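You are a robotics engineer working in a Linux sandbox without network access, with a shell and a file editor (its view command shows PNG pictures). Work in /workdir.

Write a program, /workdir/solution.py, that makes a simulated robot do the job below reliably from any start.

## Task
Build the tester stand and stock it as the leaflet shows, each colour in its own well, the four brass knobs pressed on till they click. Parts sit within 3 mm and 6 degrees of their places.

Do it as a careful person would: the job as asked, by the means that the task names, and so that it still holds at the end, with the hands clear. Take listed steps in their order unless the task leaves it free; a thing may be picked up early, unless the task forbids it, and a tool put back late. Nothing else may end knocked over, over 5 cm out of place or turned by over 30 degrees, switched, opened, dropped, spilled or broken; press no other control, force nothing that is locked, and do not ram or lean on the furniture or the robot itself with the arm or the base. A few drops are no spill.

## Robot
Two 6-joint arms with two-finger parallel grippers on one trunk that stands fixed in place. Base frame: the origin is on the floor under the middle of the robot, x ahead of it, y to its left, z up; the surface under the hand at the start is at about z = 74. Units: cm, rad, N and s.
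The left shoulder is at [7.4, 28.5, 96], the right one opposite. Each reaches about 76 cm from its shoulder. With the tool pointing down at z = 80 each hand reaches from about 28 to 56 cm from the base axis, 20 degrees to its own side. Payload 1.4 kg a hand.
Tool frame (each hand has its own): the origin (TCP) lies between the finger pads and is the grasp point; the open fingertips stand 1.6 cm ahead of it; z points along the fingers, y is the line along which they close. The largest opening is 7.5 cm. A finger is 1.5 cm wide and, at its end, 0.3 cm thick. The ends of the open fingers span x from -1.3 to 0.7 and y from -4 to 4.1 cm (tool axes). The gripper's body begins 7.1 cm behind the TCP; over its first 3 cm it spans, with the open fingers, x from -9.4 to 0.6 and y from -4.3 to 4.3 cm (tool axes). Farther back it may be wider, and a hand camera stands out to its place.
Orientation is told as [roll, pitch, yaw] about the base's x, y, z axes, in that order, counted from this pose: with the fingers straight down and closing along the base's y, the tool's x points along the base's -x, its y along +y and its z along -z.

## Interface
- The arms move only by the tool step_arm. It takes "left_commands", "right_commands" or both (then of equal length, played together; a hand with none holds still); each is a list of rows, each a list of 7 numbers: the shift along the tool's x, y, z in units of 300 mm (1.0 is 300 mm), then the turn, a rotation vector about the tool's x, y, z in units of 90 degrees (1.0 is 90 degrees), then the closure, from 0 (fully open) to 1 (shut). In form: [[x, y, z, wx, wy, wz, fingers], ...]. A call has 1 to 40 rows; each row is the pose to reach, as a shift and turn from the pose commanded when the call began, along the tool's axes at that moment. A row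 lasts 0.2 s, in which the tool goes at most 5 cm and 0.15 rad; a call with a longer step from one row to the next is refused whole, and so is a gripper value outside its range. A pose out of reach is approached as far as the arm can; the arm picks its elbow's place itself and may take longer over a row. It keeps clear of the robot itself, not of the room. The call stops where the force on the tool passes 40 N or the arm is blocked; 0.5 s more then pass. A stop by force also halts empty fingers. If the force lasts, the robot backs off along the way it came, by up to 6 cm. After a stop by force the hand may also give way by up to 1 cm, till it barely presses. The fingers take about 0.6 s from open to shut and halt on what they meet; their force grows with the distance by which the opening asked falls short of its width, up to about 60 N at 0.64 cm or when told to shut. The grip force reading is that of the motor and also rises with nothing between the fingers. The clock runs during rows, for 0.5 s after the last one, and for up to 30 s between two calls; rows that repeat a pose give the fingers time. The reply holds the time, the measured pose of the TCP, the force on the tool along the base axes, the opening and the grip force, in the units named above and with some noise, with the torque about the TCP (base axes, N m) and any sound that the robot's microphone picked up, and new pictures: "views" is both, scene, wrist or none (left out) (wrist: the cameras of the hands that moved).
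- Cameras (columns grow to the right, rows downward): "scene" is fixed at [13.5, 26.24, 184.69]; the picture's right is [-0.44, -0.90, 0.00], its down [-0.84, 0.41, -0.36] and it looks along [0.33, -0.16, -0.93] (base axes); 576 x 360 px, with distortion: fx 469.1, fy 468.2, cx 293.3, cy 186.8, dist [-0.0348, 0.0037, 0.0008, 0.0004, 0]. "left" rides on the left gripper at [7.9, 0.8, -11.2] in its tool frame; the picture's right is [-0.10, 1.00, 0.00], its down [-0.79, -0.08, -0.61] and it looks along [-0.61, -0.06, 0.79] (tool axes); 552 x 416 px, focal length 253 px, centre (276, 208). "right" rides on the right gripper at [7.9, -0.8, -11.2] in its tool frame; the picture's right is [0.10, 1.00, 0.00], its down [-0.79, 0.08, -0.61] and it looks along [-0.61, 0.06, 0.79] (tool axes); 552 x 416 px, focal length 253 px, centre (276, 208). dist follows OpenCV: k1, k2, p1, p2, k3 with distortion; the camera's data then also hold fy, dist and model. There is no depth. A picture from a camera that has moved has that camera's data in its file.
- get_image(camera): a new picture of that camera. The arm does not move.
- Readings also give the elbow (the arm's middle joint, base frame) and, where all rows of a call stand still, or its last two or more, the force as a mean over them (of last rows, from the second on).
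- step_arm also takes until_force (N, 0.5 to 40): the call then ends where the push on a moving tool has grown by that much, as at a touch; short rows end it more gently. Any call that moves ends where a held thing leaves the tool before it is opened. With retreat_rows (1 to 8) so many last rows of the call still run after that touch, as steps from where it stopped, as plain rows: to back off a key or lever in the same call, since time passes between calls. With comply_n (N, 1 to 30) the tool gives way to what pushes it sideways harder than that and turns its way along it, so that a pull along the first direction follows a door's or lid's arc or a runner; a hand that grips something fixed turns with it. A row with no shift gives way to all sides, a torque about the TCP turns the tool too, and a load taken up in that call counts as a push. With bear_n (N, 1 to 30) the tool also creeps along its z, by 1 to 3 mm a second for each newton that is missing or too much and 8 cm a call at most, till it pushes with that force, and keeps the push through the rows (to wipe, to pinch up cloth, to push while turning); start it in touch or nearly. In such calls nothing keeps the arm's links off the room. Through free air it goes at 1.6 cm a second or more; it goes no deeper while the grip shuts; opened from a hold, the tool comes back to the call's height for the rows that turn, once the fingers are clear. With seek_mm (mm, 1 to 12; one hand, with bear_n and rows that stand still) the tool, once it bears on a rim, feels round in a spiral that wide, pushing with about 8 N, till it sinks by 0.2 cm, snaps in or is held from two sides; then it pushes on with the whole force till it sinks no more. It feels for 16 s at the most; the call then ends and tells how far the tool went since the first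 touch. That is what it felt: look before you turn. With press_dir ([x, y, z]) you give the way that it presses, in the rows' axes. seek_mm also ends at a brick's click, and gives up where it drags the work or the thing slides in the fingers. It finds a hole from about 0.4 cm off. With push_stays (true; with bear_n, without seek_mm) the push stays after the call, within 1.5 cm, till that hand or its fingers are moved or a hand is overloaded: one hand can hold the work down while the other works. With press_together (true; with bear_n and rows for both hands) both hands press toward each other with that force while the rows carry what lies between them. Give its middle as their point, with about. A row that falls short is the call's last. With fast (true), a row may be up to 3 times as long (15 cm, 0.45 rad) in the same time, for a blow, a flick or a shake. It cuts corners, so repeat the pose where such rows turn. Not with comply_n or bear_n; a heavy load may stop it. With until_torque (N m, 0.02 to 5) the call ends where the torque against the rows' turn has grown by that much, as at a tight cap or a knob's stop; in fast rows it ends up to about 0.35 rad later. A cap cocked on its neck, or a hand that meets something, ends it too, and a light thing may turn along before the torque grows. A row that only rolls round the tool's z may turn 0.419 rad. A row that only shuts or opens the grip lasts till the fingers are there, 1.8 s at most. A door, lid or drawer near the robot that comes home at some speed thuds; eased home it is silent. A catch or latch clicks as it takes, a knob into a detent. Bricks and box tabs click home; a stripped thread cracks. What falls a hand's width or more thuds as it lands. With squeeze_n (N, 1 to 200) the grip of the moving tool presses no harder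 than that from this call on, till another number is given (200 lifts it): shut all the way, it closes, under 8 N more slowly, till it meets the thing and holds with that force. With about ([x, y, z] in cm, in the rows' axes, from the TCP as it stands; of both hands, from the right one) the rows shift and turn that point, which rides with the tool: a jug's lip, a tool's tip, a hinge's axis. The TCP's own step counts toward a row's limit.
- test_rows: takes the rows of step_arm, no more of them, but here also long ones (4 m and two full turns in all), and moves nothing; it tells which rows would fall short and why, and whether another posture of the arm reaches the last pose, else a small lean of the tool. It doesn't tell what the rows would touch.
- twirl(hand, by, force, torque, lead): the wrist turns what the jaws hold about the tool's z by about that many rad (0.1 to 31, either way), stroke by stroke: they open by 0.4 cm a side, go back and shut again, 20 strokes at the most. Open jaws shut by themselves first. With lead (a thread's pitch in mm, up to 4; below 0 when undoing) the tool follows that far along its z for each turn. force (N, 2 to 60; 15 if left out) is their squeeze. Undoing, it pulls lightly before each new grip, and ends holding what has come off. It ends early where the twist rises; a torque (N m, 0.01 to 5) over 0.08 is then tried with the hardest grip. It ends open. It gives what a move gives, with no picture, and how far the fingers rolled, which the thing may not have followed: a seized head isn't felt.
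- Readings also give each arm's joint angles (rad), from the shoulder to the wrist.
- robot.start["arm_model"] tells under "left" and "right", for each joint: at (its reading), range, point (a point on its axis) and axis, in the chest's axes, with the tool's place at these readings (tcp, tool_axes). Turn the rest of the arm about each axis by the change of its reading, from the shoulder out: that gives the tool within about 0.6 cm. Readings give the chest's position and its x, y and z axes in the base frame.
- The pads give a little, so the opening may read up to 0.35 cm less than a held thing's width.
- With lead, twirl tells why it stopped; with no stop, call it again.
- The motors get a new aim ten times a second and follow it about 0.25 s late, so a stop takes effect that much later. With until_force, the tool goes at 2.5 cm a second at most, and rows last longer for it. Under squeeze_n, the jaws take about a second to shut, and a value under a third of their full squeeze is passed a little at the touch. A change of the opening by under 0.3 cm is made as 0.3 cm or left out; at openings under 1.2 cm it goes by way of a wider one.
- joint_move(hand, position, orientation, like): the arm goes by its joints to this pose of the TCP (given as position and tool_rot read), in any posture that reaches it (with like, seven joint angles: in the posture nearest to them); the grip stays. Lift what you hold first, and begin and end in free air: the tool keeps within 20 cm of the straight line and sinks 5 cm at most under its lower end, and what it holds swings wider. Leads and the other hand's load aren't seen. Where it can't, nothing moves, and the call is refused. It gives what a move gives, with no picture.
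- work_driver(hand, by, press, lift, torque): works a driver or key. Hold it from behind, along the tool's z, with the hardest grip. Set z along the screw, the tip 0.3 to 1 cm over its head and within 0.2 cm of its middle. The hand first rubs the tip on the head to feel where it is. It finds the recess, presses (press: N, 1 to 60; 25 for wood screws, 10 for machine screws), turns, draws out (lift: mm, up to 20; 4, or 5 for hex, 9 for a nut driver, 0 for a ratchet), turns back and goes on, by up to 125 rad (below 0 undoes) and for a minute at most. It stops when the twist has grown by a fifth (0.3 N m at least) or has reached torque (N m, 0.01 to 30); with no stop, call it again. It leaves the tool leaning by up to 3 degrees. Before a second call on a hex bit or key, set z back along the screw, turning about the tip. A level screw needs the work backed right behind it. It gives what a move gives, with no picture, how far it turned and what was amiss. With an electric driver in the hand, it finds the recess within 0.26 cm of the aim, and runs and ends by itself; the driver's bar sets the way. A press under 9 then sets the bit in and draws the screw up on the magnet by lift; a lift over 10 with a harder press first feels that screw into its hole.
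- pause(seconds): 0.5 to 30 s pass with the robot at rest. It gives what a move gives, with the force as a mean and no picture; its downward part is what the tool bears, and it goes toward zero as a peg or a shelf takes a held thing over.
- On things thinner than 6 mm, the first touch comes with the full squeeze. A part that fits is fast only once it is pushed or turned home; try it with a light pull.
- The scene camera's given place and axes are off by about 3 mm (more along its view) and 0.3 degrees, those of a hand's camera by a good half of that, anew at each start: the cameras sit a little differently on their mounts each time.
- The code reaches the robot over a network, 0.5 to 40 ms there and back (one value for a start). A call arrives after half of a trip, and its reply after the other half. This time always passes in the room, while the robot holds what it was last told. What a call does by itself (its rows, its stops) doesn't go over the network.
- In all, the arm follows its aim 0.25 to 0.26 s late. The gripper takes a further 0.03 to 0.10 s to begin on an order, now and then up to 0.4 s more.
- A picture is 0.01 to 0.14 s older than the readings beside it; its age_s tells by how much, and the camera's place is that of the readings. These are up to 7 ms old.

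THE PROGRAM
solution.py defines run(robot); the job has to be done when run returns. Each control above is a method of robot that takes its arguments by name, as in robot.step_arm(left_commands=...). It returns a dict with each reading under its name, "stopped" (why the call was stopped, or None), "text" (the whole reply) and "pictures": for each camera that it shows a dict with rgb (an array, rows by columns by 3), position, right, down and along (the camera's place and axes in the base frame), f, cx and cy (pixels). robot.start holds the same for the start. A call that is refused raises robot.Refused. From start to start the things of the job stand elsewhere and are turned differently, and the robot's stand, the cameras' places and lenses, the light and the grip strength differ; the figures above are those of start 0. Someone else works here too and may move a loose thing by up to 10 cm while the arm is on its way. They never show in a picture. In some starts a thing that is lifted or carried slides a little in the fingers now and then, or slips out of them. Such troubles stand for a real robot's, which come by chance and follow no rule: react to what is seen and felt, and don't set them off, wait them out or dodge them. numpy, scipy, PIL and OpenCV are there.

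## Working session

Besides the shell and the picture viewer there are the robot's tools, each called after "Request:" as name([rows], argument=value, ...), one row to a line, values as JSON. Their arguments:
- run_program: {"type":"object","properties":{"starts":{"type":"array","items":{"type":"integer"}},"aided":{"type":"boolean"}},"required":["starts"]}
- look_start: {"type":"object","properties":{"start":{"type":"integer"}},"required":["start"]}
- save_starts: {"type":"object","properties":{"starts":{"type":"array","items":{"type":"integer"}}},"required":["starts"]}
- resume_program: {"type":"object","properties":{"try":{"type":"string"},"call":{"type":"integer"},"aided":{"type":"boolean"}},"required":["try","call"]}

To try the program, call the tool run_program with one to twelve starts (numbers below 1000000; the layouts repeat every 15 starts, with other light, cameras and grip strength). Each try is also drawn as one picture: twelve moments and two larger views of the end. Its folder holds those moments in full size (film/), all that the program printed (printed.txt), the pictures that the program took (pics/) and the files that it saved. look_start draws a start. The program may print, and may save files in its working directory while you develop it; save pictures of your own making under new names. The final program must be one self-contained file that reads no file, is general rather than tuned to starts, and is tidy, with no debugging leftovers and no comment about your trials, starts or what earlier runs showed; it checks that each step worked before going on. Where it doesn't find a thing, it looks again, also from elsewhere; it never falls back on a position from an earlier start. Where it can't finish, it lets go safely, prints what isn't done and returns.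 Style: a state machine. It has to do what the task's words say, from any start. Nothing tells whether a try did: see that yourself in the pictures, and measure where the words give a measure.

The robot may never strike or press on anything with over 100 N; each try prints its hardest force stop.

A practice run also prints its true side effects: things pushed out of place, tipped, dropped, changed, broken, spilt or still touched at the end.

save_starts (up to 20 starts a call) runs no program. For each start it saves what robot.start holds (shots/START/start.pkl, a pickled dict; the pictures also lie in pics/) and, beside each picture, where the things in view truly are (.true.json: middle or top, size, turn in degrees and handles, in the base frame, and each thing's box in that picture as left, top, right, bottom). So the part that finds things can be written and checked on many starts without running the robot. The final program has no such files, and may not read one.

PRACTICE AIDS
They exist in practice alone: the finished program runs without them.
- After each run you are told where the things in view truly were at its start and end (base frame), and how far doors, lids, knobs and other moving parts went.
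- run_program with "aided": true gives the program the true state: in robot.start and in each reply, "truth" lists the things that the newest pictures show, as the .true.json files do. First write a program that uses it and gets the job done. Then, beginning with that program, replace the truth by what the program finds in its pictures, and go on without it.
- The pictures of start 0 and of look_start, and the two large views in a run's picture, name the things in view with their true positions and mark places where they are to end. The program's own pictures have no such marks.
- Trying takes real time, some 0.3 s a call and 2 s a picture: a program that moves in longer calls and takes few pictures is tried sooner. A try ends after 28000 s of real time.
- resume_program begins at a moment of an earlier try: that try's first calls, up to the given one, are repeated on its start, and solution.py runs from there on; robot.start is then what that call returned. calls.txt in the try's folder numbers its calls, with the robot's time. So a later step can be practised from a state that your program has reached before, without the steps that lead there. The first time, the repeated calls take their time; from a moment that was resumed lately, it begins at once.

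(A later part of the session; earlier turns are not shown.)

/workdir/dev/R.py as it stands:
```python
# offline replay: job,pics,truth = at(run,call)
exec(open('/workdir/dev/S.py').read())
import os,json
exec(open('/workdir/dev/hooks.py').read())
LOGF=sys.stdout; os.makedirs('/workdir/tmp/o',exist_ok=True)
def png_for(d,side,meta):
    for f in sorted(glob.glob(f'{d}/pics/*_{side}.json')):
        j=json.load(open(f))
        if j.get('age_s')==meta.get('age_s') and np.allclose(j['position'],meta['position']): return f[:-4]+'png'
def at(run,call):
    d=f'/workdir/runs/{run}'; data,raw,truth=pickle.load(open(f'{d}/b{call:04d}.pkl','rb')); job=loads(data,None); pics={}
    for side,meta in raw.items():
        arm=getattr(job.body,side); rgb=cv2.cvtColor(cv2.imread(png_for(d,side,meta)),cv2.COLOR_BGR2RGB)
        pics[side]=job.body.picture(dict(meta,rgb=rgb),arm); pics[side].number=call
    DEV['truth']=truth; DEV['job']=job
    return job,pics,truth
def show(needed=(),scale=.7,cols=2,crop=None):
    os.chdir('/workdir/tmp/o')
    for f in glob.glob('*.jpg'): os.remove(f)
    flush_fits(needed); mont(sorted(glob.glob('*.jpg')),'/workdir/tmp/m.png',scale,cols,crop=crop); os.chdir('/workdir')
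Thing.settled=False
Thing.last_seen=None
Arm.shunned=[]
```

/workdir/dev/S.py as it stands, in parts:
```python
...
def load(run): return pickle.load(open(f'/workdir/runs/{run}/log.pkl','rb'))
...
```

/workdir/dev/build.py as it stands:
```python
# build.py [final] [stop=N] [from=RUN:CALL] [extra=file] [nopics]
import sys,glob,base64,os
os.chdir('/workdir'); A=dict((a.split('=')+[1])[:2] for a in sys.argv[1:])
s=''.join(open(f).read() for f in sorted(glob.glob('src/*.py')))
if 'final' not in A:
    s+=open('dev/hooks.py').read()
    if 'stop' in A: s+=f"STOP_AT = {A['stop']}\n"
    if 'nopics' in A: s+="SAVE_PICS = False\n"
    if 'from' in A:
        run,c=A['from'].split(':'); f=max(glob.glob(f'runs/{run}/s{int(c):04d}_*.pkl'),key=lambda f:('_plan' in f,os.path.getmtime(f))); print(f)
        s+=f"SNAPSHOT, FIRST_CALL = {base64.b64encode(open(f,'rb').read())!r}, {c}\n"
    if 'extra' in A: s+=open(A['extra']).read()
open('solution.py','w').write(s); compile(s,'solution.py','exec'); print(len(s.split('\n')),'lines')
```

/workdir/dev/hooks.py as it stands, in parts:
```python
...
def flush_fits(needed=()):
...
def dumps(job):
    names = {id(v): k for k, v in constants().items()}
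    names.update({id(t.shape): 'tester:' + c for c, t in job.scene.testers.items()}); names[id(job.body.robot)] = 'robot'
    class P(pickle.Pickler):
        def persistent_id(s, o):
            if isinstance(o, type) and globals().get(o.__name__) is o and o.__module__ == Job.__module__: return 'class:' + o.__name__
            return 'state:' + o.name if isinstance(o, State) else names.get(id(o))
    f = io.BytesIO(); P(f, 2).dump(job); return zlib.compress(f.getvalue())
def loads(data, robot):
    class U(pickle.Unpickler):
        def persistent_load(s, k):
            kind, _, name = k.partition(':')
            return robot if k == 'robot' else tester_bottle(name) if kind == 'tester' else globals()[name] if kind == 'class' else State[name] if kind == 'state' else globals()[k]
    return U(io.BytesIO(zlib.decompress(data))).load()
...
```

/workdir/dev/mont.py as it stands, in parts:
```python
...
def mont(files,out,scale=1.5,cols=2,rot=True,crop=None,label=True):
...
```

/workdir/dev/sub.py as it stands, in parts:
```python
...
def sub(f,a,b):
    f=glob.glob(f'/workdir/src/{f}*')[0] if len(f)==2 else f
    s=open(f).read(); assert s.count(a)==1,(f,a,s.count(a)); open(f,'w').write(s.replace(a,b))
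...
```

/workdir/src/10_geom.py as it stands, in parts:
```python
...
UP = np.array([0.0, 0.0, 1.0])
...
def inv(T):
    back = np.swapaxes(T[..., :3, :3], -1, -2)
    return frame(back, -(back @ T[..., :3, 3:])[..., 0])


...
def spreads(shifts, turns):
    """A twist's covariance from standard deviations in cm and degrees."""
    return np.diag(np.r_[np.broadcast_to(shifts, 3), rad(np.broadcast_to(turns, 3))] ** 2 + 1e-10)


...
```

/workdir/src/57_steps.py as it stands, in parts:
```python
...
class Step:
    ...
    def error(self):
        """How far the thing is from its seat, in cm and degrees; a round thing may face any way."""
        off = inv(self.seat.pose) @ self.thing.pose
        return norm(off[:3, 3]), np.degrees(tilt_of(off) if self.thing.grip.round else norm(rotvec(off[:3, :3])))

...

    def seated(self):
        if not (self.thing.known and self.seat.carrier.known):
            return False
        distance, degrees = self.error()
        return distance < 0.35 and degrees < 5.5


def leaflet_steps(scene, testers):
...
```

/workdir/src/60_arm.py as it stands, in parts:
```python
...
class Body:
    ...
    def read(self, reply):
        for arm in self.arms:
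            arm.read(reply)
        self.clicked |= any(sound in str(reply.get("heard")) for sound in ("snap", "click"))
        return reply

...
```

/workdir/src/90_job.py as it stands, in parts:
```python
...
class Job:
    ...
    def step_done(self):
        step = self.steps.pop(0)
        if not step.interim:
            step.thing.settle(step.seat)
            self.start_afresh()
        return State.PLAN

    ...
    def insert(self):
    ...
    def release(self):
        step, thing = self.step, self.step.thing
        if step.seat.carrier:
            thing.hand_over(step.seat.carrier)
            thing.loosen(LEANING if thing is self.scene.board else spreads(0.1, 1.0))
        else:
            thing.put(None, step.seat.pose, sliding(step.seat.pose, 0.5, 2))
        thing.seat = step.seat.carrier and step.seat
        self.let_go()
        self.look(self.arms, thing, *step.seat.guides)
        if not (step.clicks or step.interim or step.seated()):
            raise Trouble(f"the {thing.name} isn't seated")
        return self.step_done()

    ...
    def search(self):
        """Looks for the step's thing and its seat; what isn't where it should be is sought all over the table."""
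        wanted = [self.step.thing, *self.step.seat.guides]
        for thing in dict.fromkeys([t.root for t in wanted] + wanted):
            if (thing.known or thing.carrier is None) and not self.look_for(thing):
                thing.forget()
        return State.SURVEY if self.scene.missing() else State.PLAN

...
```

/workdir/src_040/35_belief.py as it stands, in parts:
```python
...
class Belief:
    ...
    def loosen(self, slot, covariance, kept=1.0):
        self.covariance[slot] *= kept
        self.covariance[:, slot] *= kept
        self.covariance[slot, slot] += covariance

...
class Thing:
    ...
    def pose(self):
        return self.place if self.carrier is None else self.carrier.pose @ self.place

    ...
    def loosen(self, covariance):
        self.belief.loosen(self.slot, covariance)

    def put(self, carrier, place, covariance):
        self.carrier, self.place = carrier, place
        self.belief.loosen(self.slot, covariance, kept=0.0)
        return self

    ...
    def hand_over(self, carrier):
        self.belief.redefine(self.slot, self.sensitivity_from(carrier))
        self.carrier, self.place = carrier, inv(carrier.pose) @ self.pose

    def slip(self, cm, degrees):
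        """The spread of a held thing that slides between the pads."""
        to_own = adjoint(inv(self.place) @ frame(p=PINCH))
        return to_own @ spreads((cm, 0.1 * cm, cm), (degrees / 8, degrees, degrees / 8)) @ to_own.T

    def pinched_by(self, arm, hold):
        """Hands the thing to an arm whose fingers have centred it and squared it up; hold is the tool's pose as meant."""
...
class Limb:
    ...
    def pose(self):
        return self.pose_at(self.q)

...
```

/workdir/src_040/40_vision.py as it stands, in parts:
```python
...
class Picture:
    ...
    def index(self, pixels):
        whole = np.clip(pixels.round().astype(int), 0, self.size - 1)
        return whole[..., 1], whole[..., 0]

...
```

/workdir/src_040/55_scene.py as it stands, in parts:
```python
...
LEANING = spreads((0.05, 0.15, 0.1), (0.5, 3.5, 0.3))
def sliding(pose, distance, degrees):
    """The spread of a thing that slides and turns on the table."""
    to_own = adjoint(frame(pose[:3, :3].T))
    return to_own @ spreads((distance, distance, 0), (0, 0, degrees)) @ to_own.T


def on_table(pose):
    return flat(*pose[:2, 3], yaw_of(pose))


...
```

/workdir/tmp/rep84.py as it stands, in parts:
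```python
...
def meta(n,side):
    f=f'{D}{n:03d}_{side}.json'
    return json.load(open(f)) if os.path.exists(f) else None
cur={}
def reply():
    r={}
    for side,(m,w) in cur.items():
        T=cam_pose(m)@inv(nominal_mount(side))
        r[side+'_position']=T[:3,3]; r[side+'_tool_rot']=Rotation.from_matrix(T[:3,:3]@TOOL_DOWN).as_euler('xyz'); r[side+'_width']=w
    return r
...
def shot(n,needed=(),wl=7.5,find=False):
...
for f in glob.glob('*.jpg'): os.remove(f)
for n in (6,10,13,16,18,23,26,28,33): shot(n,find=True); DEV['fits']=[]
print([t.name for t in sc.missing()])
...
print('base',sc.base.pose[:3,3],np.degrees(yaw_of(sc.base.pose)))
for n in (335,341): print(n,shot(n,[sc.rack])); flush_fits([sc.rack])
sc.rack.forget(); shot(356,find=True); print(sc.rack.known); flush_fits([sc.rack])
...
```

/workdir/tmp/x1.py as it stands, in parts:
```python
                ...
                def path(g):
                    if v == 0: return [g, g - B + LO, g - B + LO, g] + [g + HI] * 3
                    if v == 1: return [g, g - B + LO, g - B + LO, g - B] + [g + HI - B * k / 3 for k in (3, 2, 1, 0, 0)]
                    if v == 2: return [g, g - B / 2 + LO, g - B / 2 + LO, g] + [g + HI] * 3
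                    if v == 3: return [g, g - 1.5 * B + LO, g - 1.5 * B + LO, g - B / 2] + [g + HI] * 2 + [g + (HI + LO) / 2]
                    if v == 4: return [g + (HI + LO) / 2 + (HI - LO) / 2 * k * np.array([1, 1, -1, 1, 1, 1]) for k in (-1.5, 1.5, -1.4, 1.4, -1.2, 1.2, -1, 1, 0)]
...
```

View /workdir/tmp/m.png

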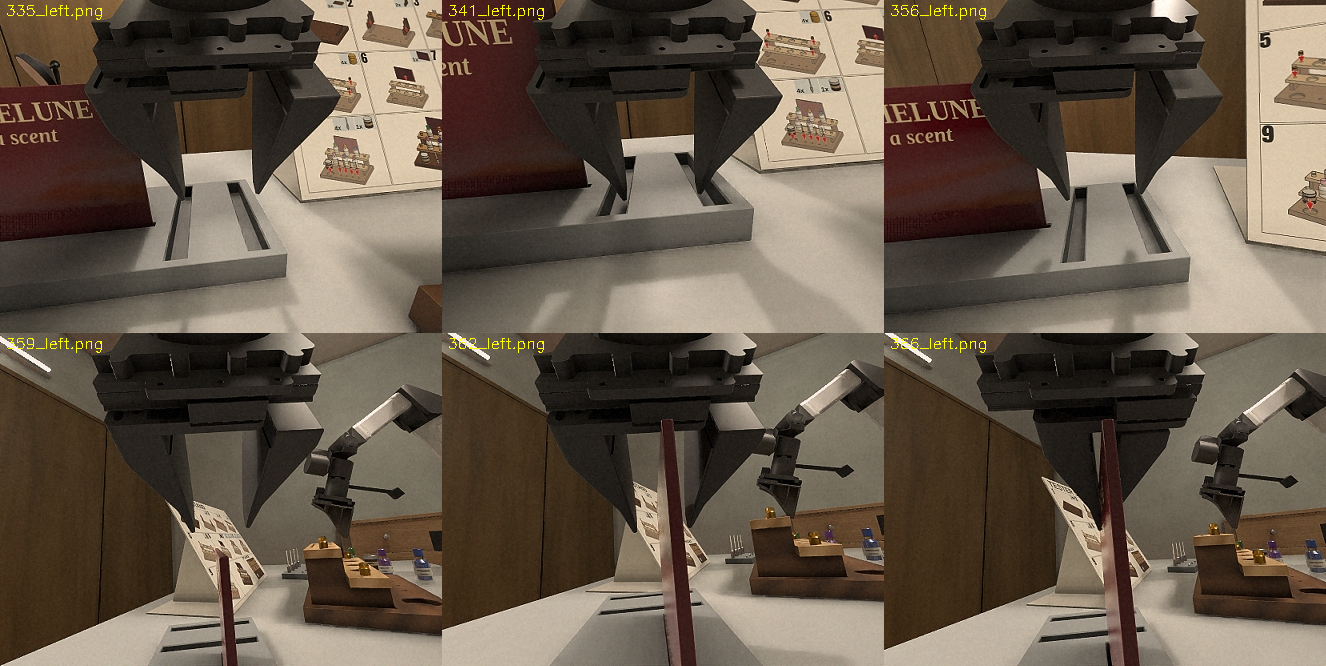

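```bash
cd /workdir; python3 - <<'E'
s=open('tmp/rep84.py').read()
i=s.index("for n in (335,341)")
s=s[:i]+'''
shot(335,[sc.rack],4.0); hold=inv(job.body.left.pose)@sc.rack.pose; shot(341,[sc.rack],4.0)
cur['left']=(meta(356,'left'),4); job.body.read(reply()); P=on_table(job.body.left.pose@hold); sc.rack.put(None,P,sliding(P,.6,3))
DEV['fits']=[]; print(shot(356,[sc.rack],4.0)); flush_fits([sc.rack])
open('/workdir/tmp/j84.pkl','wb').write(dumps(job)); pickle.dump(cur,open('/workdir/tmp/cur84.pkl','wb'))
'''
open('tmp/rep84.py','w').write(s)
j=s.index("for n in (6,10")
t=s[:j]+'''
job=loads(open('/workdir/tmp/j84.pkl','rb').read(),None); sc=job.scene; DEV['job']=job; cur.update(pickle.load(open('/workdir/tmp/cur84.pkl','rb')))
st=leaflet_steps(sc,list(sc.testers.values()))[8]; b=sc.board; L=job.body.left
def go(n,need,w):
    v=shot(n,need,w); flush_fits(need); print(n,v); st.error()
go(359,[b],3.6); go(362,[b],3.6)
b.pinched_by(L,inv(b.pose)@L.pose); L.load=b
go(366,[b],.3)
for n in (370,376,378): go(n,[b,sc.upper],.3)
b.loosen(b.slip(.08,1.5)); go(387,[b,sc.upper],.3)
b.hand_over(sc.upper); b.loosen(LEANING); b.seat=st.seat; L.load=None
go(391,[b,sc.upper],3.6)
go(393,[sc.base],3.6); go(396,[b],3.6); go(398,[sc.upper],3.6); go(402,[b],3.6)
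go(404,[sc.base],3.6); go(407,[b],3.6); go(409,[sc.upper],3.6); go(413,[b],3.6)
mont([f'o{n:04d}{s}.jpg' for n,s in ((387,'l'),(387,'r'),(391,'l'),(391,'r'),(396,'r'),(402,'l'))],'/workdir/tmp/m.png',.5,3)
'''
open('tmp/rep84b.py','w').write(t)
E
python3 tmp/rep84.py; python3 tmp/rep84b.py
```

```text
[]
base [45.49 -4.05 74.  ] -3.0968702377543202
[[True]]
   pic c356 l: rack 0.82/220/2.3 [ -3.4 -11.    1.5  -0.1  -0.3  -1.6]
   pic c359 l: name bo 0.97/106/0.8 [ 0.2 -0.7 -0.5 -0.1 -0.  -0.3]
359 [[True]]
     error name board [ 51.2 372.6 -97.1  -0.    0.   28.8] [38.84 28.76]
   pic c362 l: name bo 0.95/81/1.0 [-0.4  0.7  0.2 -0.1  0.1  0.1]
362 [[True]]
     error name board [ 51.1 372.7 -97.1  -0.1   0.1  28.8] [38.85 28.81]
   pic c366 l: name bo 0.93/45/0.5 [-0.   0.1 -0.   0.   0.2  0.2]
366 [[True]]
     error name board [ 49.6 370.4 -71.8  -0.2   0.4  28.9] [38.06 28.88]
   pic c370 l: !base 0.63/71/0.8; name bo 0.91/46/0.5 [-0.1  0.   0.   0.   0.   0.1]; slotted 0.88/60/0.3 [ 0.2  0.2 -0.2 -0.  -0.1 -0.1]
   pic c370 r: name bo 1.00/74/3.1 [ 0.2  3.9  0.1 -0.1  0.1 -0.1]; slotted 0.96/322/0.6 [ 0.3  0.2  0.  -0.1 -0.1  0.1]
370 [[True, True], [True, True]]
     error name board [ 2.3 25.6 43.7  0.3  0.3  0.2] [5.07 0.46]
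   pic c376 l: name bo 0.95/44/0.3 [-0.1 -0.1  0.  -0.   0.1  0.1]; slotted 0.89/87/0.7 [ 0.4  0.3 -0.1 -0.  -0.1 -0. ]
   pic c376 r: name bo 0.93/69/1.2 [ 0.4 -0.6 -0.1  0.2 -0.  -0. ]; slotted 0.86/322/0.5 [ 0.   0.1  0.2  0.  -0.4  0.1]
376 [[True, True], [True, True]]
     error name board [ 1.1  2.2 16.8 -0.1 -0.6 -0.4] [1.7  0.71]
   pic c378 l: name bo 0.82/44/0.2 [-0.  -0.1  0.  -0.   0.   0. ]; !name bo 0.89/45/0.2 [-0.  -0.1  1.2  0.1  0.1  0.1]; !name bo 0.91/46/0.2 [-0.1 -2.   0.  -1.   0.1  0.1]; slotted 0.89/73/0.7 [ 0.3  0.1  0.4 -0.  -0.  -0.1]
   pic c378 r: name bo 0.97/68/1.3 [ 0.7 -0.1 -0.7 -0.   0.  -0. ]; slotted 0.94/322/0.3 [-0.1  0.1 -0.   0.   0.   0.1]
378 [[True, True], [True, True]]
     error name board [ 2.4  0.1 19.7 -0.4 -0.5 -0.1] [1.98 0.62]
   pic c387 l: name bo 0.94/34/0.2 [ 0.  -0.4 -0.  -0.1  0.   0. ]; slotted 0.84/96/2.5 [ 1.2  0.4  0.5  0.  -0.  -0.1]
   pic c387 r: name bo 1.00/37/0.3 [ 0.1  0.1  0.2 -0.  -0.  -0. ]; slotted 0.92/257/2.1 [ 0.3 -0.6  0.6  0.   0.   0.1]
387 [[True, True], [True, True]]
     error name board [ 1.  -0.8  5.5 -0.2 -0.  -0.1] [0.56 0.25]
   pic c391 l: !name bo 0.69/108/5.0 [-0.7  1.2  5.1  0.5 -8.   0.2]; name bo 0.68/110/3.8 [-0.   0.7  5.2  0.6 -8.3  0.4]; slotted 0.96/23/0.4 [ 0.   0.1 -0.1  0.   0.   0. ]
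   pic c391 r: name bo 0.70/67/3.3 [ 0.6  0.2  1.7 -0.  -0.1 -0.1]; slotted 0.88/263/0.9 [ 0.3 -0.   0.2  0.  -0.   0.1]
391 [[True, True], [True, True]]
     error name board [ 1.2 -0.1 11.4  0.3 -8.2  0.1] [1.15 8.22]
   pic c393 r: base 0.87/807/0.5 [ 0.4  0.7 -0.1  0.  -0.  -0.1]
393 [[True]]
     error name board [ 1.2 -0.1 11.4  0.3 -8.2  0.1] [1.15 8.23]
   pic c396 r: !name bo 0.52/129/1.7 [-1.4  0.1 -0.5 -0.1  0.9  0. ]; !name bo 0.65/129/1.5 [-0.5  0.1 -1.9 -0.4  2.4 -0.2]
396 [[None]]
     error name board [ 1.2 -0.1 11.4  0.3 -8.2  0.1] [1.14 8.24]
   pic c398 r: slotted 0.81/342/0.5 [ 0.2 -0.3 -0.2  0.  -0.  -0.1]
398 [[True]]
     error name board [ 1.2 -0.1 11.4  0.3 -8.2  0.1] [1.14 8.24]
   pic c402 l: !name bo 0.28/108/1.3 [-0.   0.1  0.5  0.2 -0.4  0.2]; !name bo 0.61/111/6.3 [-0.5  0.6  6.7 -0.1 -6.6 -0.2]
402 [[False]]
     error name board [ 1.2 -0.1 11.4  0.3 -8.2  0.1] [1.14 8.25]
   pic c404 r: base 0.91/792/1.2 [ 0.3  1.4 -0.7 -0.2  0.2 -0.1]
404 [[True]]
     error name board [ 1.2 -0.1 11.4  0.3 -8.2  0.1] [1.14 8.25]
   pic c407 r: name bo 0.72/146/1.6 [-1.2 -0.1 -0.6 -0.2  0.4 -0. ]
407 [[True]]
     error name board [ 0.5 -0.1 11.1  0.2 -7.9  0.2] [1.11 7.88]
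   pic c409 r: slotted 0.89/341/0.4 [ 0.1 -0.2  0.   0.   0.1 -0.1]
409 [[True]]
     error name board [ 0.5 -0.1 11.1  0.2 -7.9  0.2] [1.11 7.9 ]
   pic c413 l: !name bo 0.26/108/0.5 [-0.1  0.1  0.3  0.1 -0.   0.1]; !name bo 0.63/111/6.5 [-0.6  1.   7.1  0.1 -4.9  0. ]
413 [[False]]
     error name board [ 0.5 -0.1 11.1  0.2 -7.9  0.2] [1.11 7.89]
```

View /workdir/tmp/m.png

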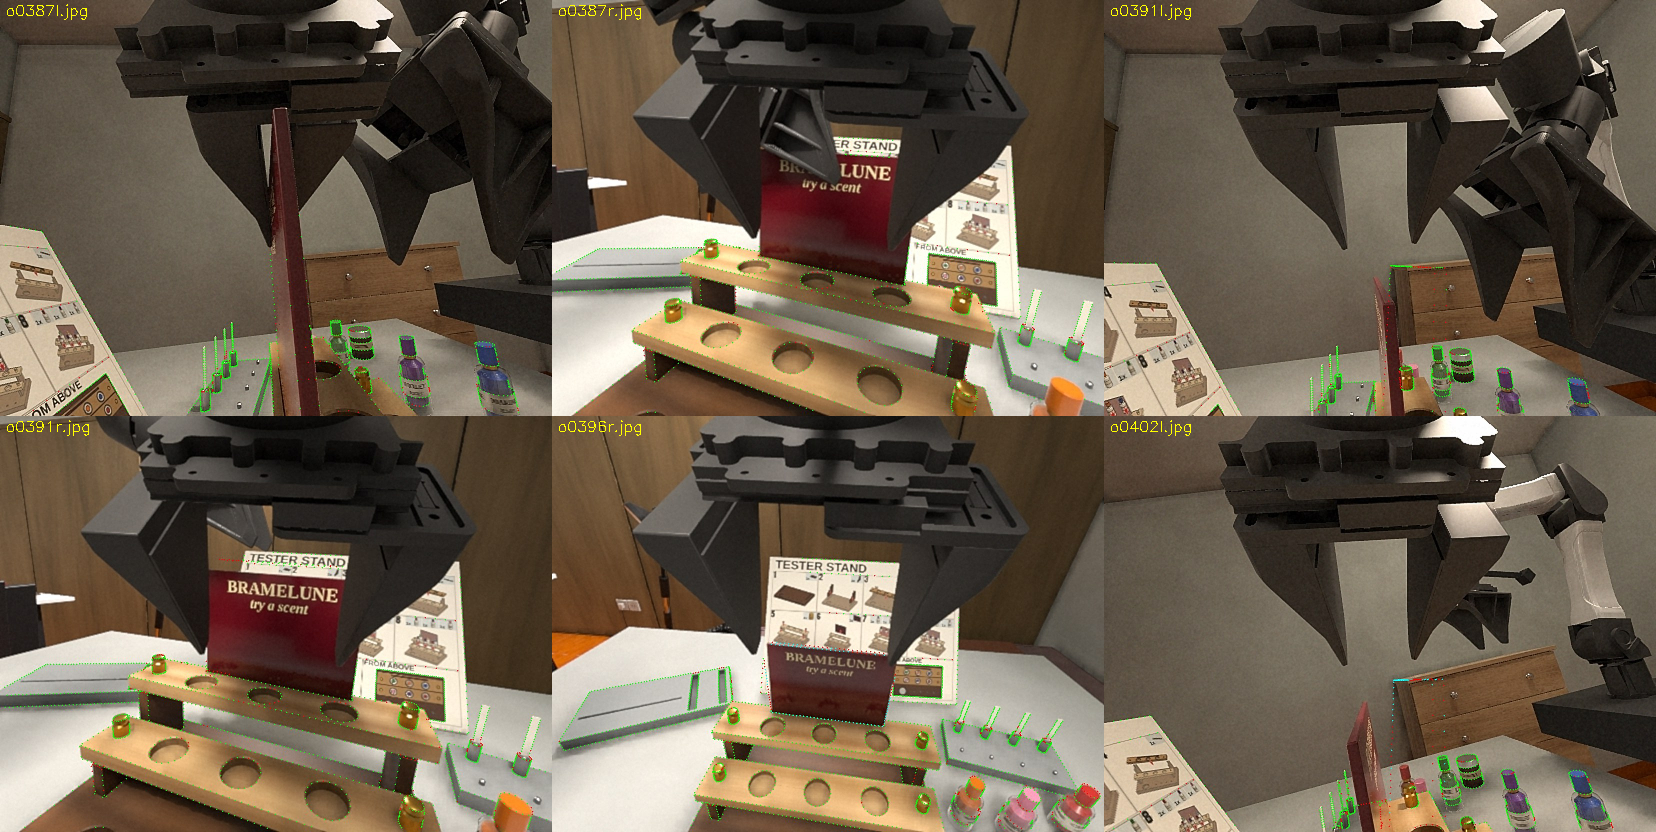

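```bash
cd /workdir; cat dev/sub.py; python3 - <<'E'
import sys; sys.path.insert(0,'dev')
from sub import *
sub('57','''    def seated(self):
''','''    def allow_for_drop(self):
        """Takes in that the thing, once let go, may have dropped the rest of the way into its seat."""
        off = inv(self.thing.pose) @ self.seat.pose
        way = np.r_[off[:3, 3], np.cross(UP, off[:3, 2])]
        self.thing.loosen(np.outer(way, way))

    def seated(self):
''')
sub('90','''else spreads(0.1, 1.0))
        else:''','''else spreads(0.1, 1.0))
            step.allow_for_drop()
        else:''')
sub('90','''        wanted = [self.step.thing, *self.step.seat.guides]
''','''        step = self.step
        wanted = [step.thing, *step.seat.guides]
        if step.thing.seat is step.seat and step.thing.known:
            step.allow_for_drop()
''')
s=open('tmp/rep84b.py').read()
open('tmp/rep84c.py','w').write(s.replace("b.seat=st.seat;","st.allow_for_drop(); b.seat=st.seat;"))
open('tmp/rep84d.py','w').write(s.replace("go(393,","st.allow_for_drop(); go(393,").replace("go(404,","st.allow_for_drop(); go(404,"))
E
python3 tmp/rep84c.py | sed -n '/^387/,$p' | cut -c1-210 & python3 tmp/rep84d.py | sed -n '/^393/,$p' | cut -c1-210 > tmp/d.txt; wait; echo ---; cat tmp/d.txt
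```

```text
import glob
def sub(f,a,b):
    f=glob.glob(f'/workdir/src/{f}*')[0] if len(f)==2 else f
    s=open(f).read(); assert s.count(a)==1,(f,a,s.count(a)); open(f,'w').write(s.replace(a,b))
def between(f,a,z,b):
    f=glob.glob(f'/workdir/src/{f}*')[0] if len(f)==2 else f
    s=open(f).read(); assert s.count(a)==1,(f,a,s.count(a)); i=s.index(a); k=s.index(z,i+1); open(f,'w').write(s[:i]+b+s[k:])
387 [[True, True], [True, True]]
     error name board [ 1.  -0.8  5.5 -0.2 -0.  -0.1] [0.56 0.25]
   pic c391 l: name bo 0.90/102/1.4 [-0.   0.5 -6.8  0.7 -0.3 -0.3]; slotted 0.95/44/0.9 [ 0.1  0.2 -0.3 -0.  -0.   0. ]
   pic c391 r: name bo 0.99/69/0.7 [ 0.2 -0.   0.5 -0.   0.  -0. ]; slotted 0.90/257/1.2 [ 0.3 -0.1  0.3 -0.  -0.   0.1]
391 [[True, True], [True, True]]
     error name board [ 0.3 -0.2 -0.2  0.1  0.1 -0.3] [0.04 0.36]
   pic c393 r: base 0.91/771/0.4 [ 0.4  0.6  0.   0.  -0.1 -0. ]
393 [[True]]
     error name board [ 0.3 -0.3 -0.2  0.1  0.1 -0.3] [0.04 0.35]
   pic c396 r: name bo 0.74/99/0.9 [ 0.8 -0.2 -0.2  0.1 -0.  -0.1]
396 [[True]]
     error name board [ 0.5 -0.3 -0.1  0.2  0.1 -0.4] [0.06 0.42]
   pic c398 r: slotted 0.93/309/0.4 [-0.1 -0.3  0.1  0.   0.  -0. ]
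398 [[True]]
     error name board [ 0.5 -0.3 -0.1  0.2  0.1 -0.3] [0.06 0.4 ]
   pic c402 l: name bo 0.89/99/1.3 [-0.2 -0.1  0.2 -0.1  0.2  0.3]
402 [[True]]
     error name board [ 0.4 -0.4 -0.1  0.1  0.2 -0.2] [0.05 0.33]
   pic c404 r: base 0.91/734/1.1 [ 0.5  1.4 -0.5 -0.2 -0.  -0.1]
404 [[True]]
     error name board [ 0.4 -0.4 -0.1  0.1  0.2 -0.2] [0.05 0.32]
   pic c407 r: name bo 0.82/105/0.8 [ 0.7 -0.  -0.3  0.   0.  -0.1]
407 [[True]]
     error name board [ 0.5 -0.4 -0.1  0.1  0.2 -0.2] [0.06 0.35]
   pic c409 r: slotted 0.94/309/0.3 [-0.  -0.2  0.1  0.   0.  -0. ]
409 [[True]]
     error name board [ 0.5 -0.4 -0.1  0.1  0.2 -0.2] [0.06 0.34]
   pic c413 l: base 0.92/120/3.1; name bo 0.77/100/1.4 [-0.5 -0.2 -0.2  0.1 -0.   0.1]
413 [[True]]
     error name board [ 0.5 -0.4 -0.1  0.1  0.2 -0.2] [0.06 0.31]
---
393 [[True]]
     error name board [ 1.2 -0.1 11.4  0.3 -8.2  0.1] [1.15 8.23]
   pic c396 r: name bo 0.70/138/1.8 [ -2.3  -0.5 -12.8  -0.2   9.3  -0.2]
396 [[True]]
     error name board [ 0.2 -0.2 -1.3  0.   0.9  0. ] [0.14 0.93]
   pic c398 r: slotted 0.91/310/0.5 [-0.1 -0.3  0.2  0.1  0.1 -0.1]
398 [[True]]
     error name board [ 0.2 -0.2 -1.3  0.   0.9  0. ] [0.14 0.91]
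   pic c402 l: name bo 0.92/99/1.0 [-0.2 -0.1  1.1  0.  -0.3 -0. ]
402 [[True]]
     error name board [ 0.1 -0.2 -0.6  0.   0.6  0. ] [0.07 0.6 ]
   pic c404 r: base 0.91/734/1.1 [ 0.5  1.5 -0.6 -0.2 -0.  -0.1]
404 [[True]]
     error name board [ 0.1 -0.2 -0.6  0.   0.6  0. ] [0.06 0.59]
   pic c407 r: name bo 0.80/105/0.8 [ 0.6 -0.2 -0.6  0.   0.4 -0.1]
407 [[True]]
     error name board [ 0.2 -0.3 -1.   0.1  1.   0. ] [0.11 0.98]
   pic c409 r: slotted 0.93/309/0.4 [-0.1 -0.1  0.2  0.1  0.1 -0. ]
409 [[True]]
     error name board [ 0.2 -0.3 -1.1  0.1  1.   0. ] [0.11 0.97]
   pic c413 l: name bo 0.77/100/1.7 [-0.7 -0.1  0.7  0.1 -0.4  0.1]
413 [[True]]
     error name board [ 0.1 -0.2 -0.5  0.1  0.5  0. ] [0.06 0.53]
```

```bash
cd /workdir; grep -h TROUBLE runs/0{29,30,31,34,35}_*/log.txt | sed 's/.*TROUBLE //' | sed -E 's/(green|orange|blue|pink|purple|red) tester/tester/' | cut -c1-70 | sort | uniq -c | sort -rn; echo; grep -H "slipped out" runs/0{29,30,31,34,35}_*/log.txt | cut -c1-140; ls -d runs/0{29,30,31,34,35}_* | wc -l; cat dev/B.py | head -30
```

```text
     75 no clear way for the left arm
     35 the blotter holder didn't go in
     22 the knob didn't go in
     17 the blotter holder isn't to be seen
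     14 the tester didn't go in
      9 the tester isn't to be seen
      8 the left arm can't reach
      7 the jar didn't go in
      4 the side panel didn't go in
      3 the right arm stopped in row 6 (right hand): the held thing left the t
      2 the name board isn't seated
      2 the left arm fell short
      2 the fingers didn't close on the tester
      2 something is in the way of the left hand
      1 the slotted shelf isn't to be seen
      1 the slotted shelf has been moved
      1 the right arm stopped in row 9 (right hand): the held thing left the t
      1 the right arm stopped in row 8 (right hand): the held thing left the t
      1 the right arm stopped in row 5 (right hand): the held thing left the t
      1 the right arm stopped in row 3 (right hand): the held thing left the t
      1 the right arm stopped in row 10 (right hand): the held thing left the 
      1 the right arm fell short
      1 the rack isn't to be seen
      1 the plain shelf didn't go in
      1 the place for the side panel has been moved
      1 the name board isn't to be seen
      1 the left arm stopped in row 5 (left hand): the force on the tool passe
      1 the left arm stopped in row 1 (left hand): the held thing left the too
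      1 the knob has been moved
      1 the jar isn't to be seen
      1 the fingers didn't close on the rack
      1 the blotter holder isn't seated
      1 no room to grasp the name board
      1 can't line up the name board

54
# B.py RUN... : one line per step: time, plan, sinks, troubles
import sys,re,glob,os
for run in [os.path.basename(d) for a in sys.argv[1:] for d in sorted(glob.glob(f'/workdir/runs/{a}'+('*' if 'start' not in a else '')))]:
    out=[];cur='';aligns=0
    for l in open(f'/workdir/runs/{run}/log.txt'):
        m=re.match(r'== c(\d+) t(\d+) (\w+) (.*?) ?\((\d+)\)(.*)',l)
        if m:
            c,t,st,what,left,tr=m.groups(); state=st
            if st=='PLAN': out.append(cur); cur=f"c{c} {what[:7]}"
            if st in('RECOVER','GIVE_UP'): cur+=f" !c{c}{'' if st=='RECOVER' else ' GIVEUP'} "+re.sub(r'the |TROUBLE |stopped in row \d+ \(\w+ hand\): |; .*| \(the readings.*','',tr.strip())[:60]
        elif ' cost ' in l and 'pitch' in l: w=l.split(); cur+=f" {w[0][0]}{w[2]}/{re.search(r'pitch (\d+)',l)[1]}"+(' shove '+re.sub(r'\s+',' ',l.split('shove')[1].strip()) if 'shove' in l else '')
        elif ' miss ' in l and state=='ALIGN': cur+='.'
        elif 'wiggle' in l: cur+='~'
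        elif 'heard' in l and 'snap' not in l: cur+=' <'+l.split('heard:')[1].strip()[:20]+'>'
        elif 'Error' in l: cur+=' '+l.strip()
        elif l.startswith('== end'): cur+=' '+l.strip()
    out.append(cur); print(run,' | '.join(o for o in out if o))
```

```bash
cd /workdir; cat src/50_plan.py
```

```text
# ---------------------------------------------------------------- room for the hand

PINCH = np.array([0.0, 0.0, 0.7])
LINK_RADIUS = 4.2


def finger_spheres():
    """Along the ridges of a finger whose inner face is y = 0: rows of centre and radius."""
    z = np.array([1.35, 1.0, 0.6, 0.2, -0.3, -0.9, -1.6, -2.3, -3.0, -3.8, -4.6, -5.4, -6.2])
    radius = np.interp(-z, (-1.35, 1.6, 6.2), (0.15, 0.25, 0.4))
    thick = np.interp(-z, (-1.35, 1.6, 5.2), (0.3, 0.7, 2.4))
    far = np.interp(-z, (-1.5, 1.6, 3.8, 6.2), (-0.7, -3.1, -5.0, -9.2))
    ridges = [(0.65 - radius, thick - radius), (far + radius, radius), ((0.65 + far) / 2, thick - radius)]
    heel = np.c_[far + radius, thick - radius, z, radius][z <= -3]
    return np.vstack([np.c_[x, y, z, radius] for x, y in ridges] + [heel])


FINGER_SPHERES = finger_spheres()
BODY_SPHERES = np.vstack([np.c_[lattice(np.linspace(-8.5, -0.3, 4), np.linspace(-3.5, 3.5, 4), -8.1), np.ones(16)],
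                          [(-4.4, 0, -12, 4.4), (-4.4, 0, -16.6, 4.2), (8.9, 0, -12.3, 2.6), (5.2, 0, -13, 1.5), (2, 0, -13, 1.5)]])


def hand_spheres(width):
    finger = FINGER_SPHERES + (0, width / 2, 0, 0)
    return np.vstack([finger, finger * (1, -1, 1, 1), BODY_SPHERES])


def link_spheres(side, q):
    """Centres along the forearm and the wrist's link."""
    points = linkage(side, q)[1]
    share = np.array([0.0, 0.25, 0.5, 0.75, 1.0])[:, None]
    return points[..., 2:3, :] * (1 - share) + points[..., 3:4, :] * share


def clearance(centres, radii, things, cap=3.0):
    """For each row of spheres, the least gap to the things, up to cap."""
    gaps = np.full(centres.shape[:2], float(cap))
    low, high = (centres - radii[:, None]).min((0, 1)) - cap, (centres + radii[:, None]).max((0, 1)) + cap
    for thing in things:
        shape, pose = thing.shape, thing.pose
        middle, size = apply(pose, shape.middle), norm(shape.high - shape.low) / 2
        if (middle + size < low).any() or (middle - size > high).any():
            continue
        own = apply(inv(pose), centres)
        near = np.maximum(shape.low - own, own - shape.high).max(-1) - radii < gaps
        if near.any():
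            gaps[near] = np.minimum(gaps[near], shape.distance(own[near]) - np.broadcast_to(radii, near.shape)[near])
    return gaps.min(1)


def sweep(arm, start, end):
    """Roughly how far the hand goes between two sets of joints."""
    ends = apply(arm.pose_at(np.array([start, end])), [(0, 0, 0), (9, 0, -12), (-9, 0, -7)])
    return max(norm(ends[1] - ends[0], axis=1).max(), 22 * np.abs(end - start).max())


def route(arm, goal, things):
    """Stops on a way to the goal that soon gains room from the things at both ends and keeps it in between."""
    def samples(start, end):
        return np.linspace(start, end, int(sweep(arm, start, end) / 1.5) + 2)

    def gaps_along(path):
        return arm.clearance(path, things, other_at=arm.other.q)

    def side_steps(q, asides):
        """The joints themselves and places to step back to from there, each with what that adds to the way."""
        pose = arm.pose_at(q)
        back = (SHOULDER[arm.side] - pose[:3, 3]) * (1, 1, 0)
        moves = lattice((0, 3, 7, 12, 18), (0, 4, 9, 16), asides)[1:] @ [UP, back / norm(back), np.cross(UP, back) / norm(back)]
        stops = [stop for stop in arm.joints_for(frame(p=moves) @ pose) if joint_room(stop) > 0]
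        return [([], 0)] + [([stop], sweep(arm, q, stop) + 3) for stop in stops if gaps_along(samples(q, stop)).min() > narrowest]

    def shortfall(path):
        tips, gaps = arm.pose_at(path)[:, :3, 3], gaps_along(path)
        wanted = np.minimum(first + 0.25 * norm(tips - tips[0], axis=1), last + 0.25 * norm(tips - tips[-1], axis=1))
        return (np.minimum(wanted, 2.8) - gaps).max() if gaps.min() > narrowest else np.inf

    def ways(asides):
        """The direct way, and then those by side steps, the shortest first."""
        yield [arm.q, goal]
        found = [([arm.q, *a, *b, goal], out + sweep(arm, [arm.q, *a][-1], [*b, goal][0]) + back)
                 for (a, out), (b, back) in product(side_steps(arm.q, asides), side_steps(goal, asides))]
        yield from [stops for stops, _ in sorted(found, key=lambda way: way[1])[::len(asides)][:150]]

    first, last = gaps_along(np.array([arm.q, goal])) - 0.1
    best, least, narrowest = None, np.inf, min(first, last, 0.7) - 0.1
    for asides in ((0,), (0, 5, -5)):
        for stops in ways(asides):
            short = shortfall(np.vstack([samples(a, b) for a, b in zip(stops, stops[1:])]))
            if short < least - 0.1:
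                best, least = stops, short
            if least < 0.1:
                break
        if least < 1.5:
            return best
    raise NoWay(f"no clear way for the {arm.side} arm")


def viewpoint(arm, points, yaw, slope, distance, things, other_at=()):
    """Joints from which the camera sees the points, as nearly as may be from the given bearing, slope and distance.

    They keep clear of the other arm, also at the joints that it is yet to take.
    """
    middle = points.mean(0)
    turn, tilt, scale = grid(np.arange(-60, 61, 12), (-20, -10, 0, 10, 20), (0.85, 1, 1.2, 1.45))
    poses = tool_pose(np.zeros(3), yaw + rad(turn), rad(66 - slope - tilt))
    in_tool = apply(arm.camera.place, np.outer(scale * distance, (0, -0.24, 0.97)))
    poses[:, :3, 3] = middle - (poses[:, :3, :3] @ in_tool[:, :, None])[..., 0]
    q = arm.joints_for(poses)
    costs = (turn / 25) ** 2 + (tilt / 15) ** 2 + (np.log(scale) / 0.2) ** 2 + 0.5 * q[:, 4] ** 2
    usable = np.flatnonzero(joint_room(q) > 0.1)
    others = [arm.other.q, *other_at]
    theirs, sizes = arm.other.spheres(others[-1], arm.other.width, False)
    best, least = None, np.inf
    for i in usable[np.argsort(costs[usable])]:
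        if costs[i] > least:
            break
        if min(arm.gap_to_other(q[i:i + 1], joints)[0] for joints in others) < 2.0 or arm.clearance(q[i:i + 1], things, cap=4)[0] < 3.5:
            continue
        eye = (poses[i] @ arm.camera.place)[:3, 3]
        rays = np.linspace(points, eye, 16)[1:]
        hidden = (norm(rays[:, :, None] - theirs[sizes > 0.9], axis=-1) < sizes[sizes > 0.9] + 0.5).any((0, 2))
        for thing in things:
            hidden |= thing.shape.hides(apply(inv(thing.pose), points), apply(inv(thing.pose), eye))
        if costs[i] + 8 * hidden.mean() < least:
            best, least = q[i], costs[i] + 8 * hidden.mean()
    return best


def way_out(T):
    """The direction in which an open hand leaves a grasp: between straight up and back along the fingers."""
    way = UP - T[..., :3, 2]
    return way / norm(way, axis=-1, keepdims=True)


def backed(T, distance):
    return frame(p=distance * way_out(T)) @ T


class Grip:
    """The ways to hold one kind of thing: pinch points and tool angles in the thing's axes.

    size is its width between the pads, and stand_off how far the open hand backs away to be clear of it.
    stands tells whether it stays upright on the bare table. If it topples when dropped, fallen is the grip for it then.
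    low tells that it lies below its neighbours, which then must neither hide it nor stand between the fingers.
    """

    FALLEN_PITCHES = (-68, -60, -55, -50, -45, 50, 55, 60, 65, 75, 90, 100, 110, 120)

    def __init__(self, shape, points, yaws, pitches, size, opening, squeeze,
                 weight=0, stand_off=4.5, balance=None, round_thing=False, stands=True, topples=False, low=False):
        self.size, self.opening, self.squeeze, self.weight, self.stand_off = size, opening, squeeze, weight, stand_off
        self.round, self.stands, self.low, self.fallen = round_thing, stands, low, None
        if topples:
            points_then = np.add(points, 0.2 * UP)
            self.fallen = Grip(shape, points_then, yaws, self.FALLEN_PITCHES, size, opening, squeeze, round_thing=True, low=True)
        self.spins = frame(rot_z(rad(np.arange(-180, 180, 7.5) if round_thing else np.zeros(1))))
        index, yaw, pitch = grid(range(len(points)), yaws, pitches)
        at = np.array(points, float)[index.astype(int)]
        poses = tool_pose(at, rad(yaw), rad(pitch)) @ frame(p=-PINCH)
        lever = 0 if balance is None else norm(at[:, :2] - balance, axis=1)
        costs = ((pitch - 15) / 40) ** 2 + (lever / 3.5) ** 2
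        free = [(shape.distance(centres) - BODY_SPHERES[:, 3]).min() > 1 for centres in apply(poses, BODY_SPHERES[:, :3])]
        self.poses, self.costs = poses[free], costs[free]


def awkwardness(arm, poses, lift, grip, things=None):
    """A cost for working at each tool pose: seeing between the fingers, rising by lift and backing away with the fingers open."""
    stages = [shift(z=lift) @ poses, backed(poses, grip.stand_off)]
    if things is not None:
        stages += [shift(z=0.4) @ poses, backed(poses, 2.0)]
    joints = [arm.joints_for(T) for T in stages]
    room = np.min([joint_room(q) for q in joints], 0)
    _, _, elbow, _, bend, roll = np.moveaxis(joints[0], -1, 0)
    costs = 3 * np.maximum(1 - room / 0.3, 0) ** 2 + 10 * np.maximum(1.1 - elbow, 0) ** 2 + 0.5 * bend ** 2 + 0.1 * roll ** 2
    for hold in arm.shunned:
        costs += 4 * (norm(apply(poses, WRIST_IN_TOOL) - apply(hold, WRIST_IN_TOOL), axis=-1) < 2.5)
    costs[room < 0.03] = np.inf
    usable = np.isfinite(costs)
    if things is not None and usable.any():
        hands = [(q, grip.opening) for q in joints] + [(joints[2], grip.size)] * grip.low
        gap = np.min([arm.clearance(q[usable], things, width, load=False, cap=1.2) for q, width in hands], 0)
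        sight = apply(poses[usable], np.linspace(arm.camera.place[:3, 3], PINCH, 18)[1:-3])
        costs[usable] += np.where(gap > 0.05, 6 * np.maximum(1 - gap / 0.8, 0) ** 2, np.inf)
        costs[usable] += (20 if grip.low else 2) * np.clip(1 - clearance(sight, np.zeros(14), things, cap=0.7) / 0.7, 0, 1)
    return costs


class Grasp:
    """An arm's best way to hold a thing at several sites, each the thing's pose, how far it is lifted and what is around."""

    def __init__(self, arm, thing, sites):
        grip = thing.grip.fallen if thing.fallen else thing.grip
        total, spins = grip.costs.copy(), []
        for pose, lift, things in sites:
            live = np.isfinite(total)
            costs = np.full((len(total), len(grip.spins)), np.inf)
            costs[live] = awkwardness(arm, (pose @ grip.spins)[None] @ grip.poses[live, None], lift, grip, things)
            total += costs.min(1)
            spins.append(costs.argmin(1))
        best = total.argmin()
        self.arm, self.thing, self.cost = arm, thing, total[best]
        self.holds = [grip.spins[spin[best]] @ grip.poses[best] for spin in spins]


def best_grasp(arms, thing, sites):
    return min((Grasp(arm, thing, sites) for arm in arms), key=lambda grasp: grasp.cost)


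PANEL_GRIP = Grip(PANEL, [*lattice((1.2, 2.2, 3.4), 0, (6.5, 7.6)), *lattice((-4, -2.5, -1), 0, 3.2)], 0, range(5, 75, 5),
                  size=1.2, opening=2.6, squeeze=45, weight=0.6, stand_off=5.5, balance=(0.9, 0))
PLAIN_GRIP = Grip(PLAIN_SHELF, lattice(0, (-2, 0, 2, 4), 1.3), (-90, 90), range(-35, 50, 5),
                  size=5.0, opening=6.8, squeeze=50, weight=1.2, balance=(0, 0))
SLOTTED_GRIP = Grip(SLOTTED_SHELF, lattice(0, (-2, 0, 2, 4), 1.3), (-90, 90), range(-35, 50, 5),
                    size=5.6, opening=7.4, squeeze=50, weight=1.3, balance=(0, 0))
BOARD_GRIP = Grip(BOARD, lattice(0, (0, 2, 3.5, 5, 6.3), (10.5, 9)), -90, range(10, 90, 5),
                  size=0.4, opening=3.6, squeeze=60, weight=0.5, stand_off=5.5, balance=(0, 0), stands=False)
KNOB_GRIP = Grip(KNOB, [(0, 0, 1.3)], 0, range(10, 60, 5), size=1.36, opening=3.0, squeeze=45, weight=0.1, round_thing=True)
HOLDER_GRIP = Grip(HOLDER, [(0, 0, 2.6)], range(-60, 61, 10), range(10, 60, 5),
                   size=1.2, opening=2.6, squeeze=50, weight=0.1, stand_off=6.5, stands=False)
TESTER_GRIP = Grip(tester_bottle("red"), [(0, 0, 7.3)], 0, range(10, 65, 5),
                   size=1.7, opening=3.8, squeeze=30, weight=0.5, round_thing=True, topples=True)
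JAR_GRIP = Grip(JAR, [(0, 0, 3.4)], 0, range(10, 60, 5), size=4.15, opening=6.2, squeeze=30, weight=0.7, round_thing=True, topples=True)
BASE_GRIP = Grip(BASE, [(FRONT_ROW_X, 13.05, BASE_TOP + 0.4)], 0, range(5, 55, 5), size=3.95, opening=5.4, squeeze=60)
RACK_GRIP = Grip(RACK, lattice((-4.6, -3.4, -2.0), np.mean(POCKET_YS) - 0.12, RACK_TOP + 0.1), 0, range(10, 58, 3),
                 size=4.1, opening=4.85, squeeze=60)
```

```bash
cd /workdir; grep -H "held thing left" runs/0{29,30,31,34,35}_*/log.txt | grep TROUBLE | cut -c1-110; echo; grep -c "no clear way" runs/0{29,30,31,34,35}_*/log.txt | grep -v ':0'; echo; grep -H "isn't to be seen" runs/0{29,30,31,34,35}_*/log.txt | cut -c1-110 | awk '{print $1,$5,$6}' | sed 's/log.txt:==//' | uniq -c; grep -H "name board isn't seated" -B8 runs/0{34,35}_*/log.txt | grep -E "error|pic" | cut -c1-220
```

```text
runs/030_start17/log.txt:== c417 t798 RECOVER blue tester (9) TROUBLE the right arm stopped in row 8 (right ha
runs/030_start18/log.txt:== c499 t1000 RECOVER pink tester (8) TROUBLE the right arm stopped in row 6 (right h
runs/030_start20/log.txt:== c722 t1375 RECOVER jar (1) TROUBLE the right arm stopped in row 10 (right hand): t
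runs/030_start26/log.txt:== c363 t690 RECOVER name board (12) TROUBLE the right arm stopped in row 3 (right ha
runs/030_start27/log.txt:== c100 t215 RECOVER plain shelf (18) TROUBLE the right arm stopped in row 6 (right h
runs/031_start16/log.txt:== c483 t937 RECOVER pink tester (8) TROUBLE the right arm stopped in row 6 (right ha
runs/031_start16/log.txt:== c540 t1044 RECOVER purple tester (7) TROUBLE the right arm stopped in row 9 (right
runs/034_start60/log.txt:== c501 t1048 RECOVER pink tester (8) TROUBLE the right arm stopped in row 5 (right h
runs/035_start74/log.txt:== c440 t887 RECOVER name board (12) TROUBLE the left arm stopped in row 1 (left hand

runs/030_start15/log.txt:1
runs/030_start22/log.txt:1
runs/034_start52/log.txt:73

      1 runs/029_start6/ blotter holder
      1 runs/030_start15/ jar (1)
      1 runs/030_start18/ slotted shelf
      9 runs/031_start16/ purple tester
      1 runs/031_start21/ name board
      1 runs/034_start60/ (0) TROUBLE
     16 runs/035_start66/ blotter holder
runs/034_start58/log.txt-   pic c356 l: !tray 0.59/328/0.6; !name bo 0.44/94/2.3 [ 0.6  0.1  1.3  0.6  2.1 -0.4]; name bo 1.00/77/3.2 [ 5.2 -1.9 -1.8  1.4  5.1  4. ]; slotted 0.74/120/0.6 [ 0.3  0.3  0.2  0.   0.1 -0. ]
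runs/034_start58/log.txt-   pic c356 r: name bo 0.88/52/2.7 [-0.6 -1.4  1.2 -0.5  0.3  0.1]; slotted 0.80/283/0.3 [-0.1  0.1 -0.1  0.   0.   0.1]
runs/034_start58/log.txt-     error name board [ 4.9 -0.5 -0.6  0.8  5.   4.1] [0.5  6.57]
```

```bash
cd /workdir; python3 dev/build.py; df -h /workdir | tail -1; du -sh runs
```

```text
2423 lines
/dev/vda        252G   16G   66G  19% /
14G	runs
```

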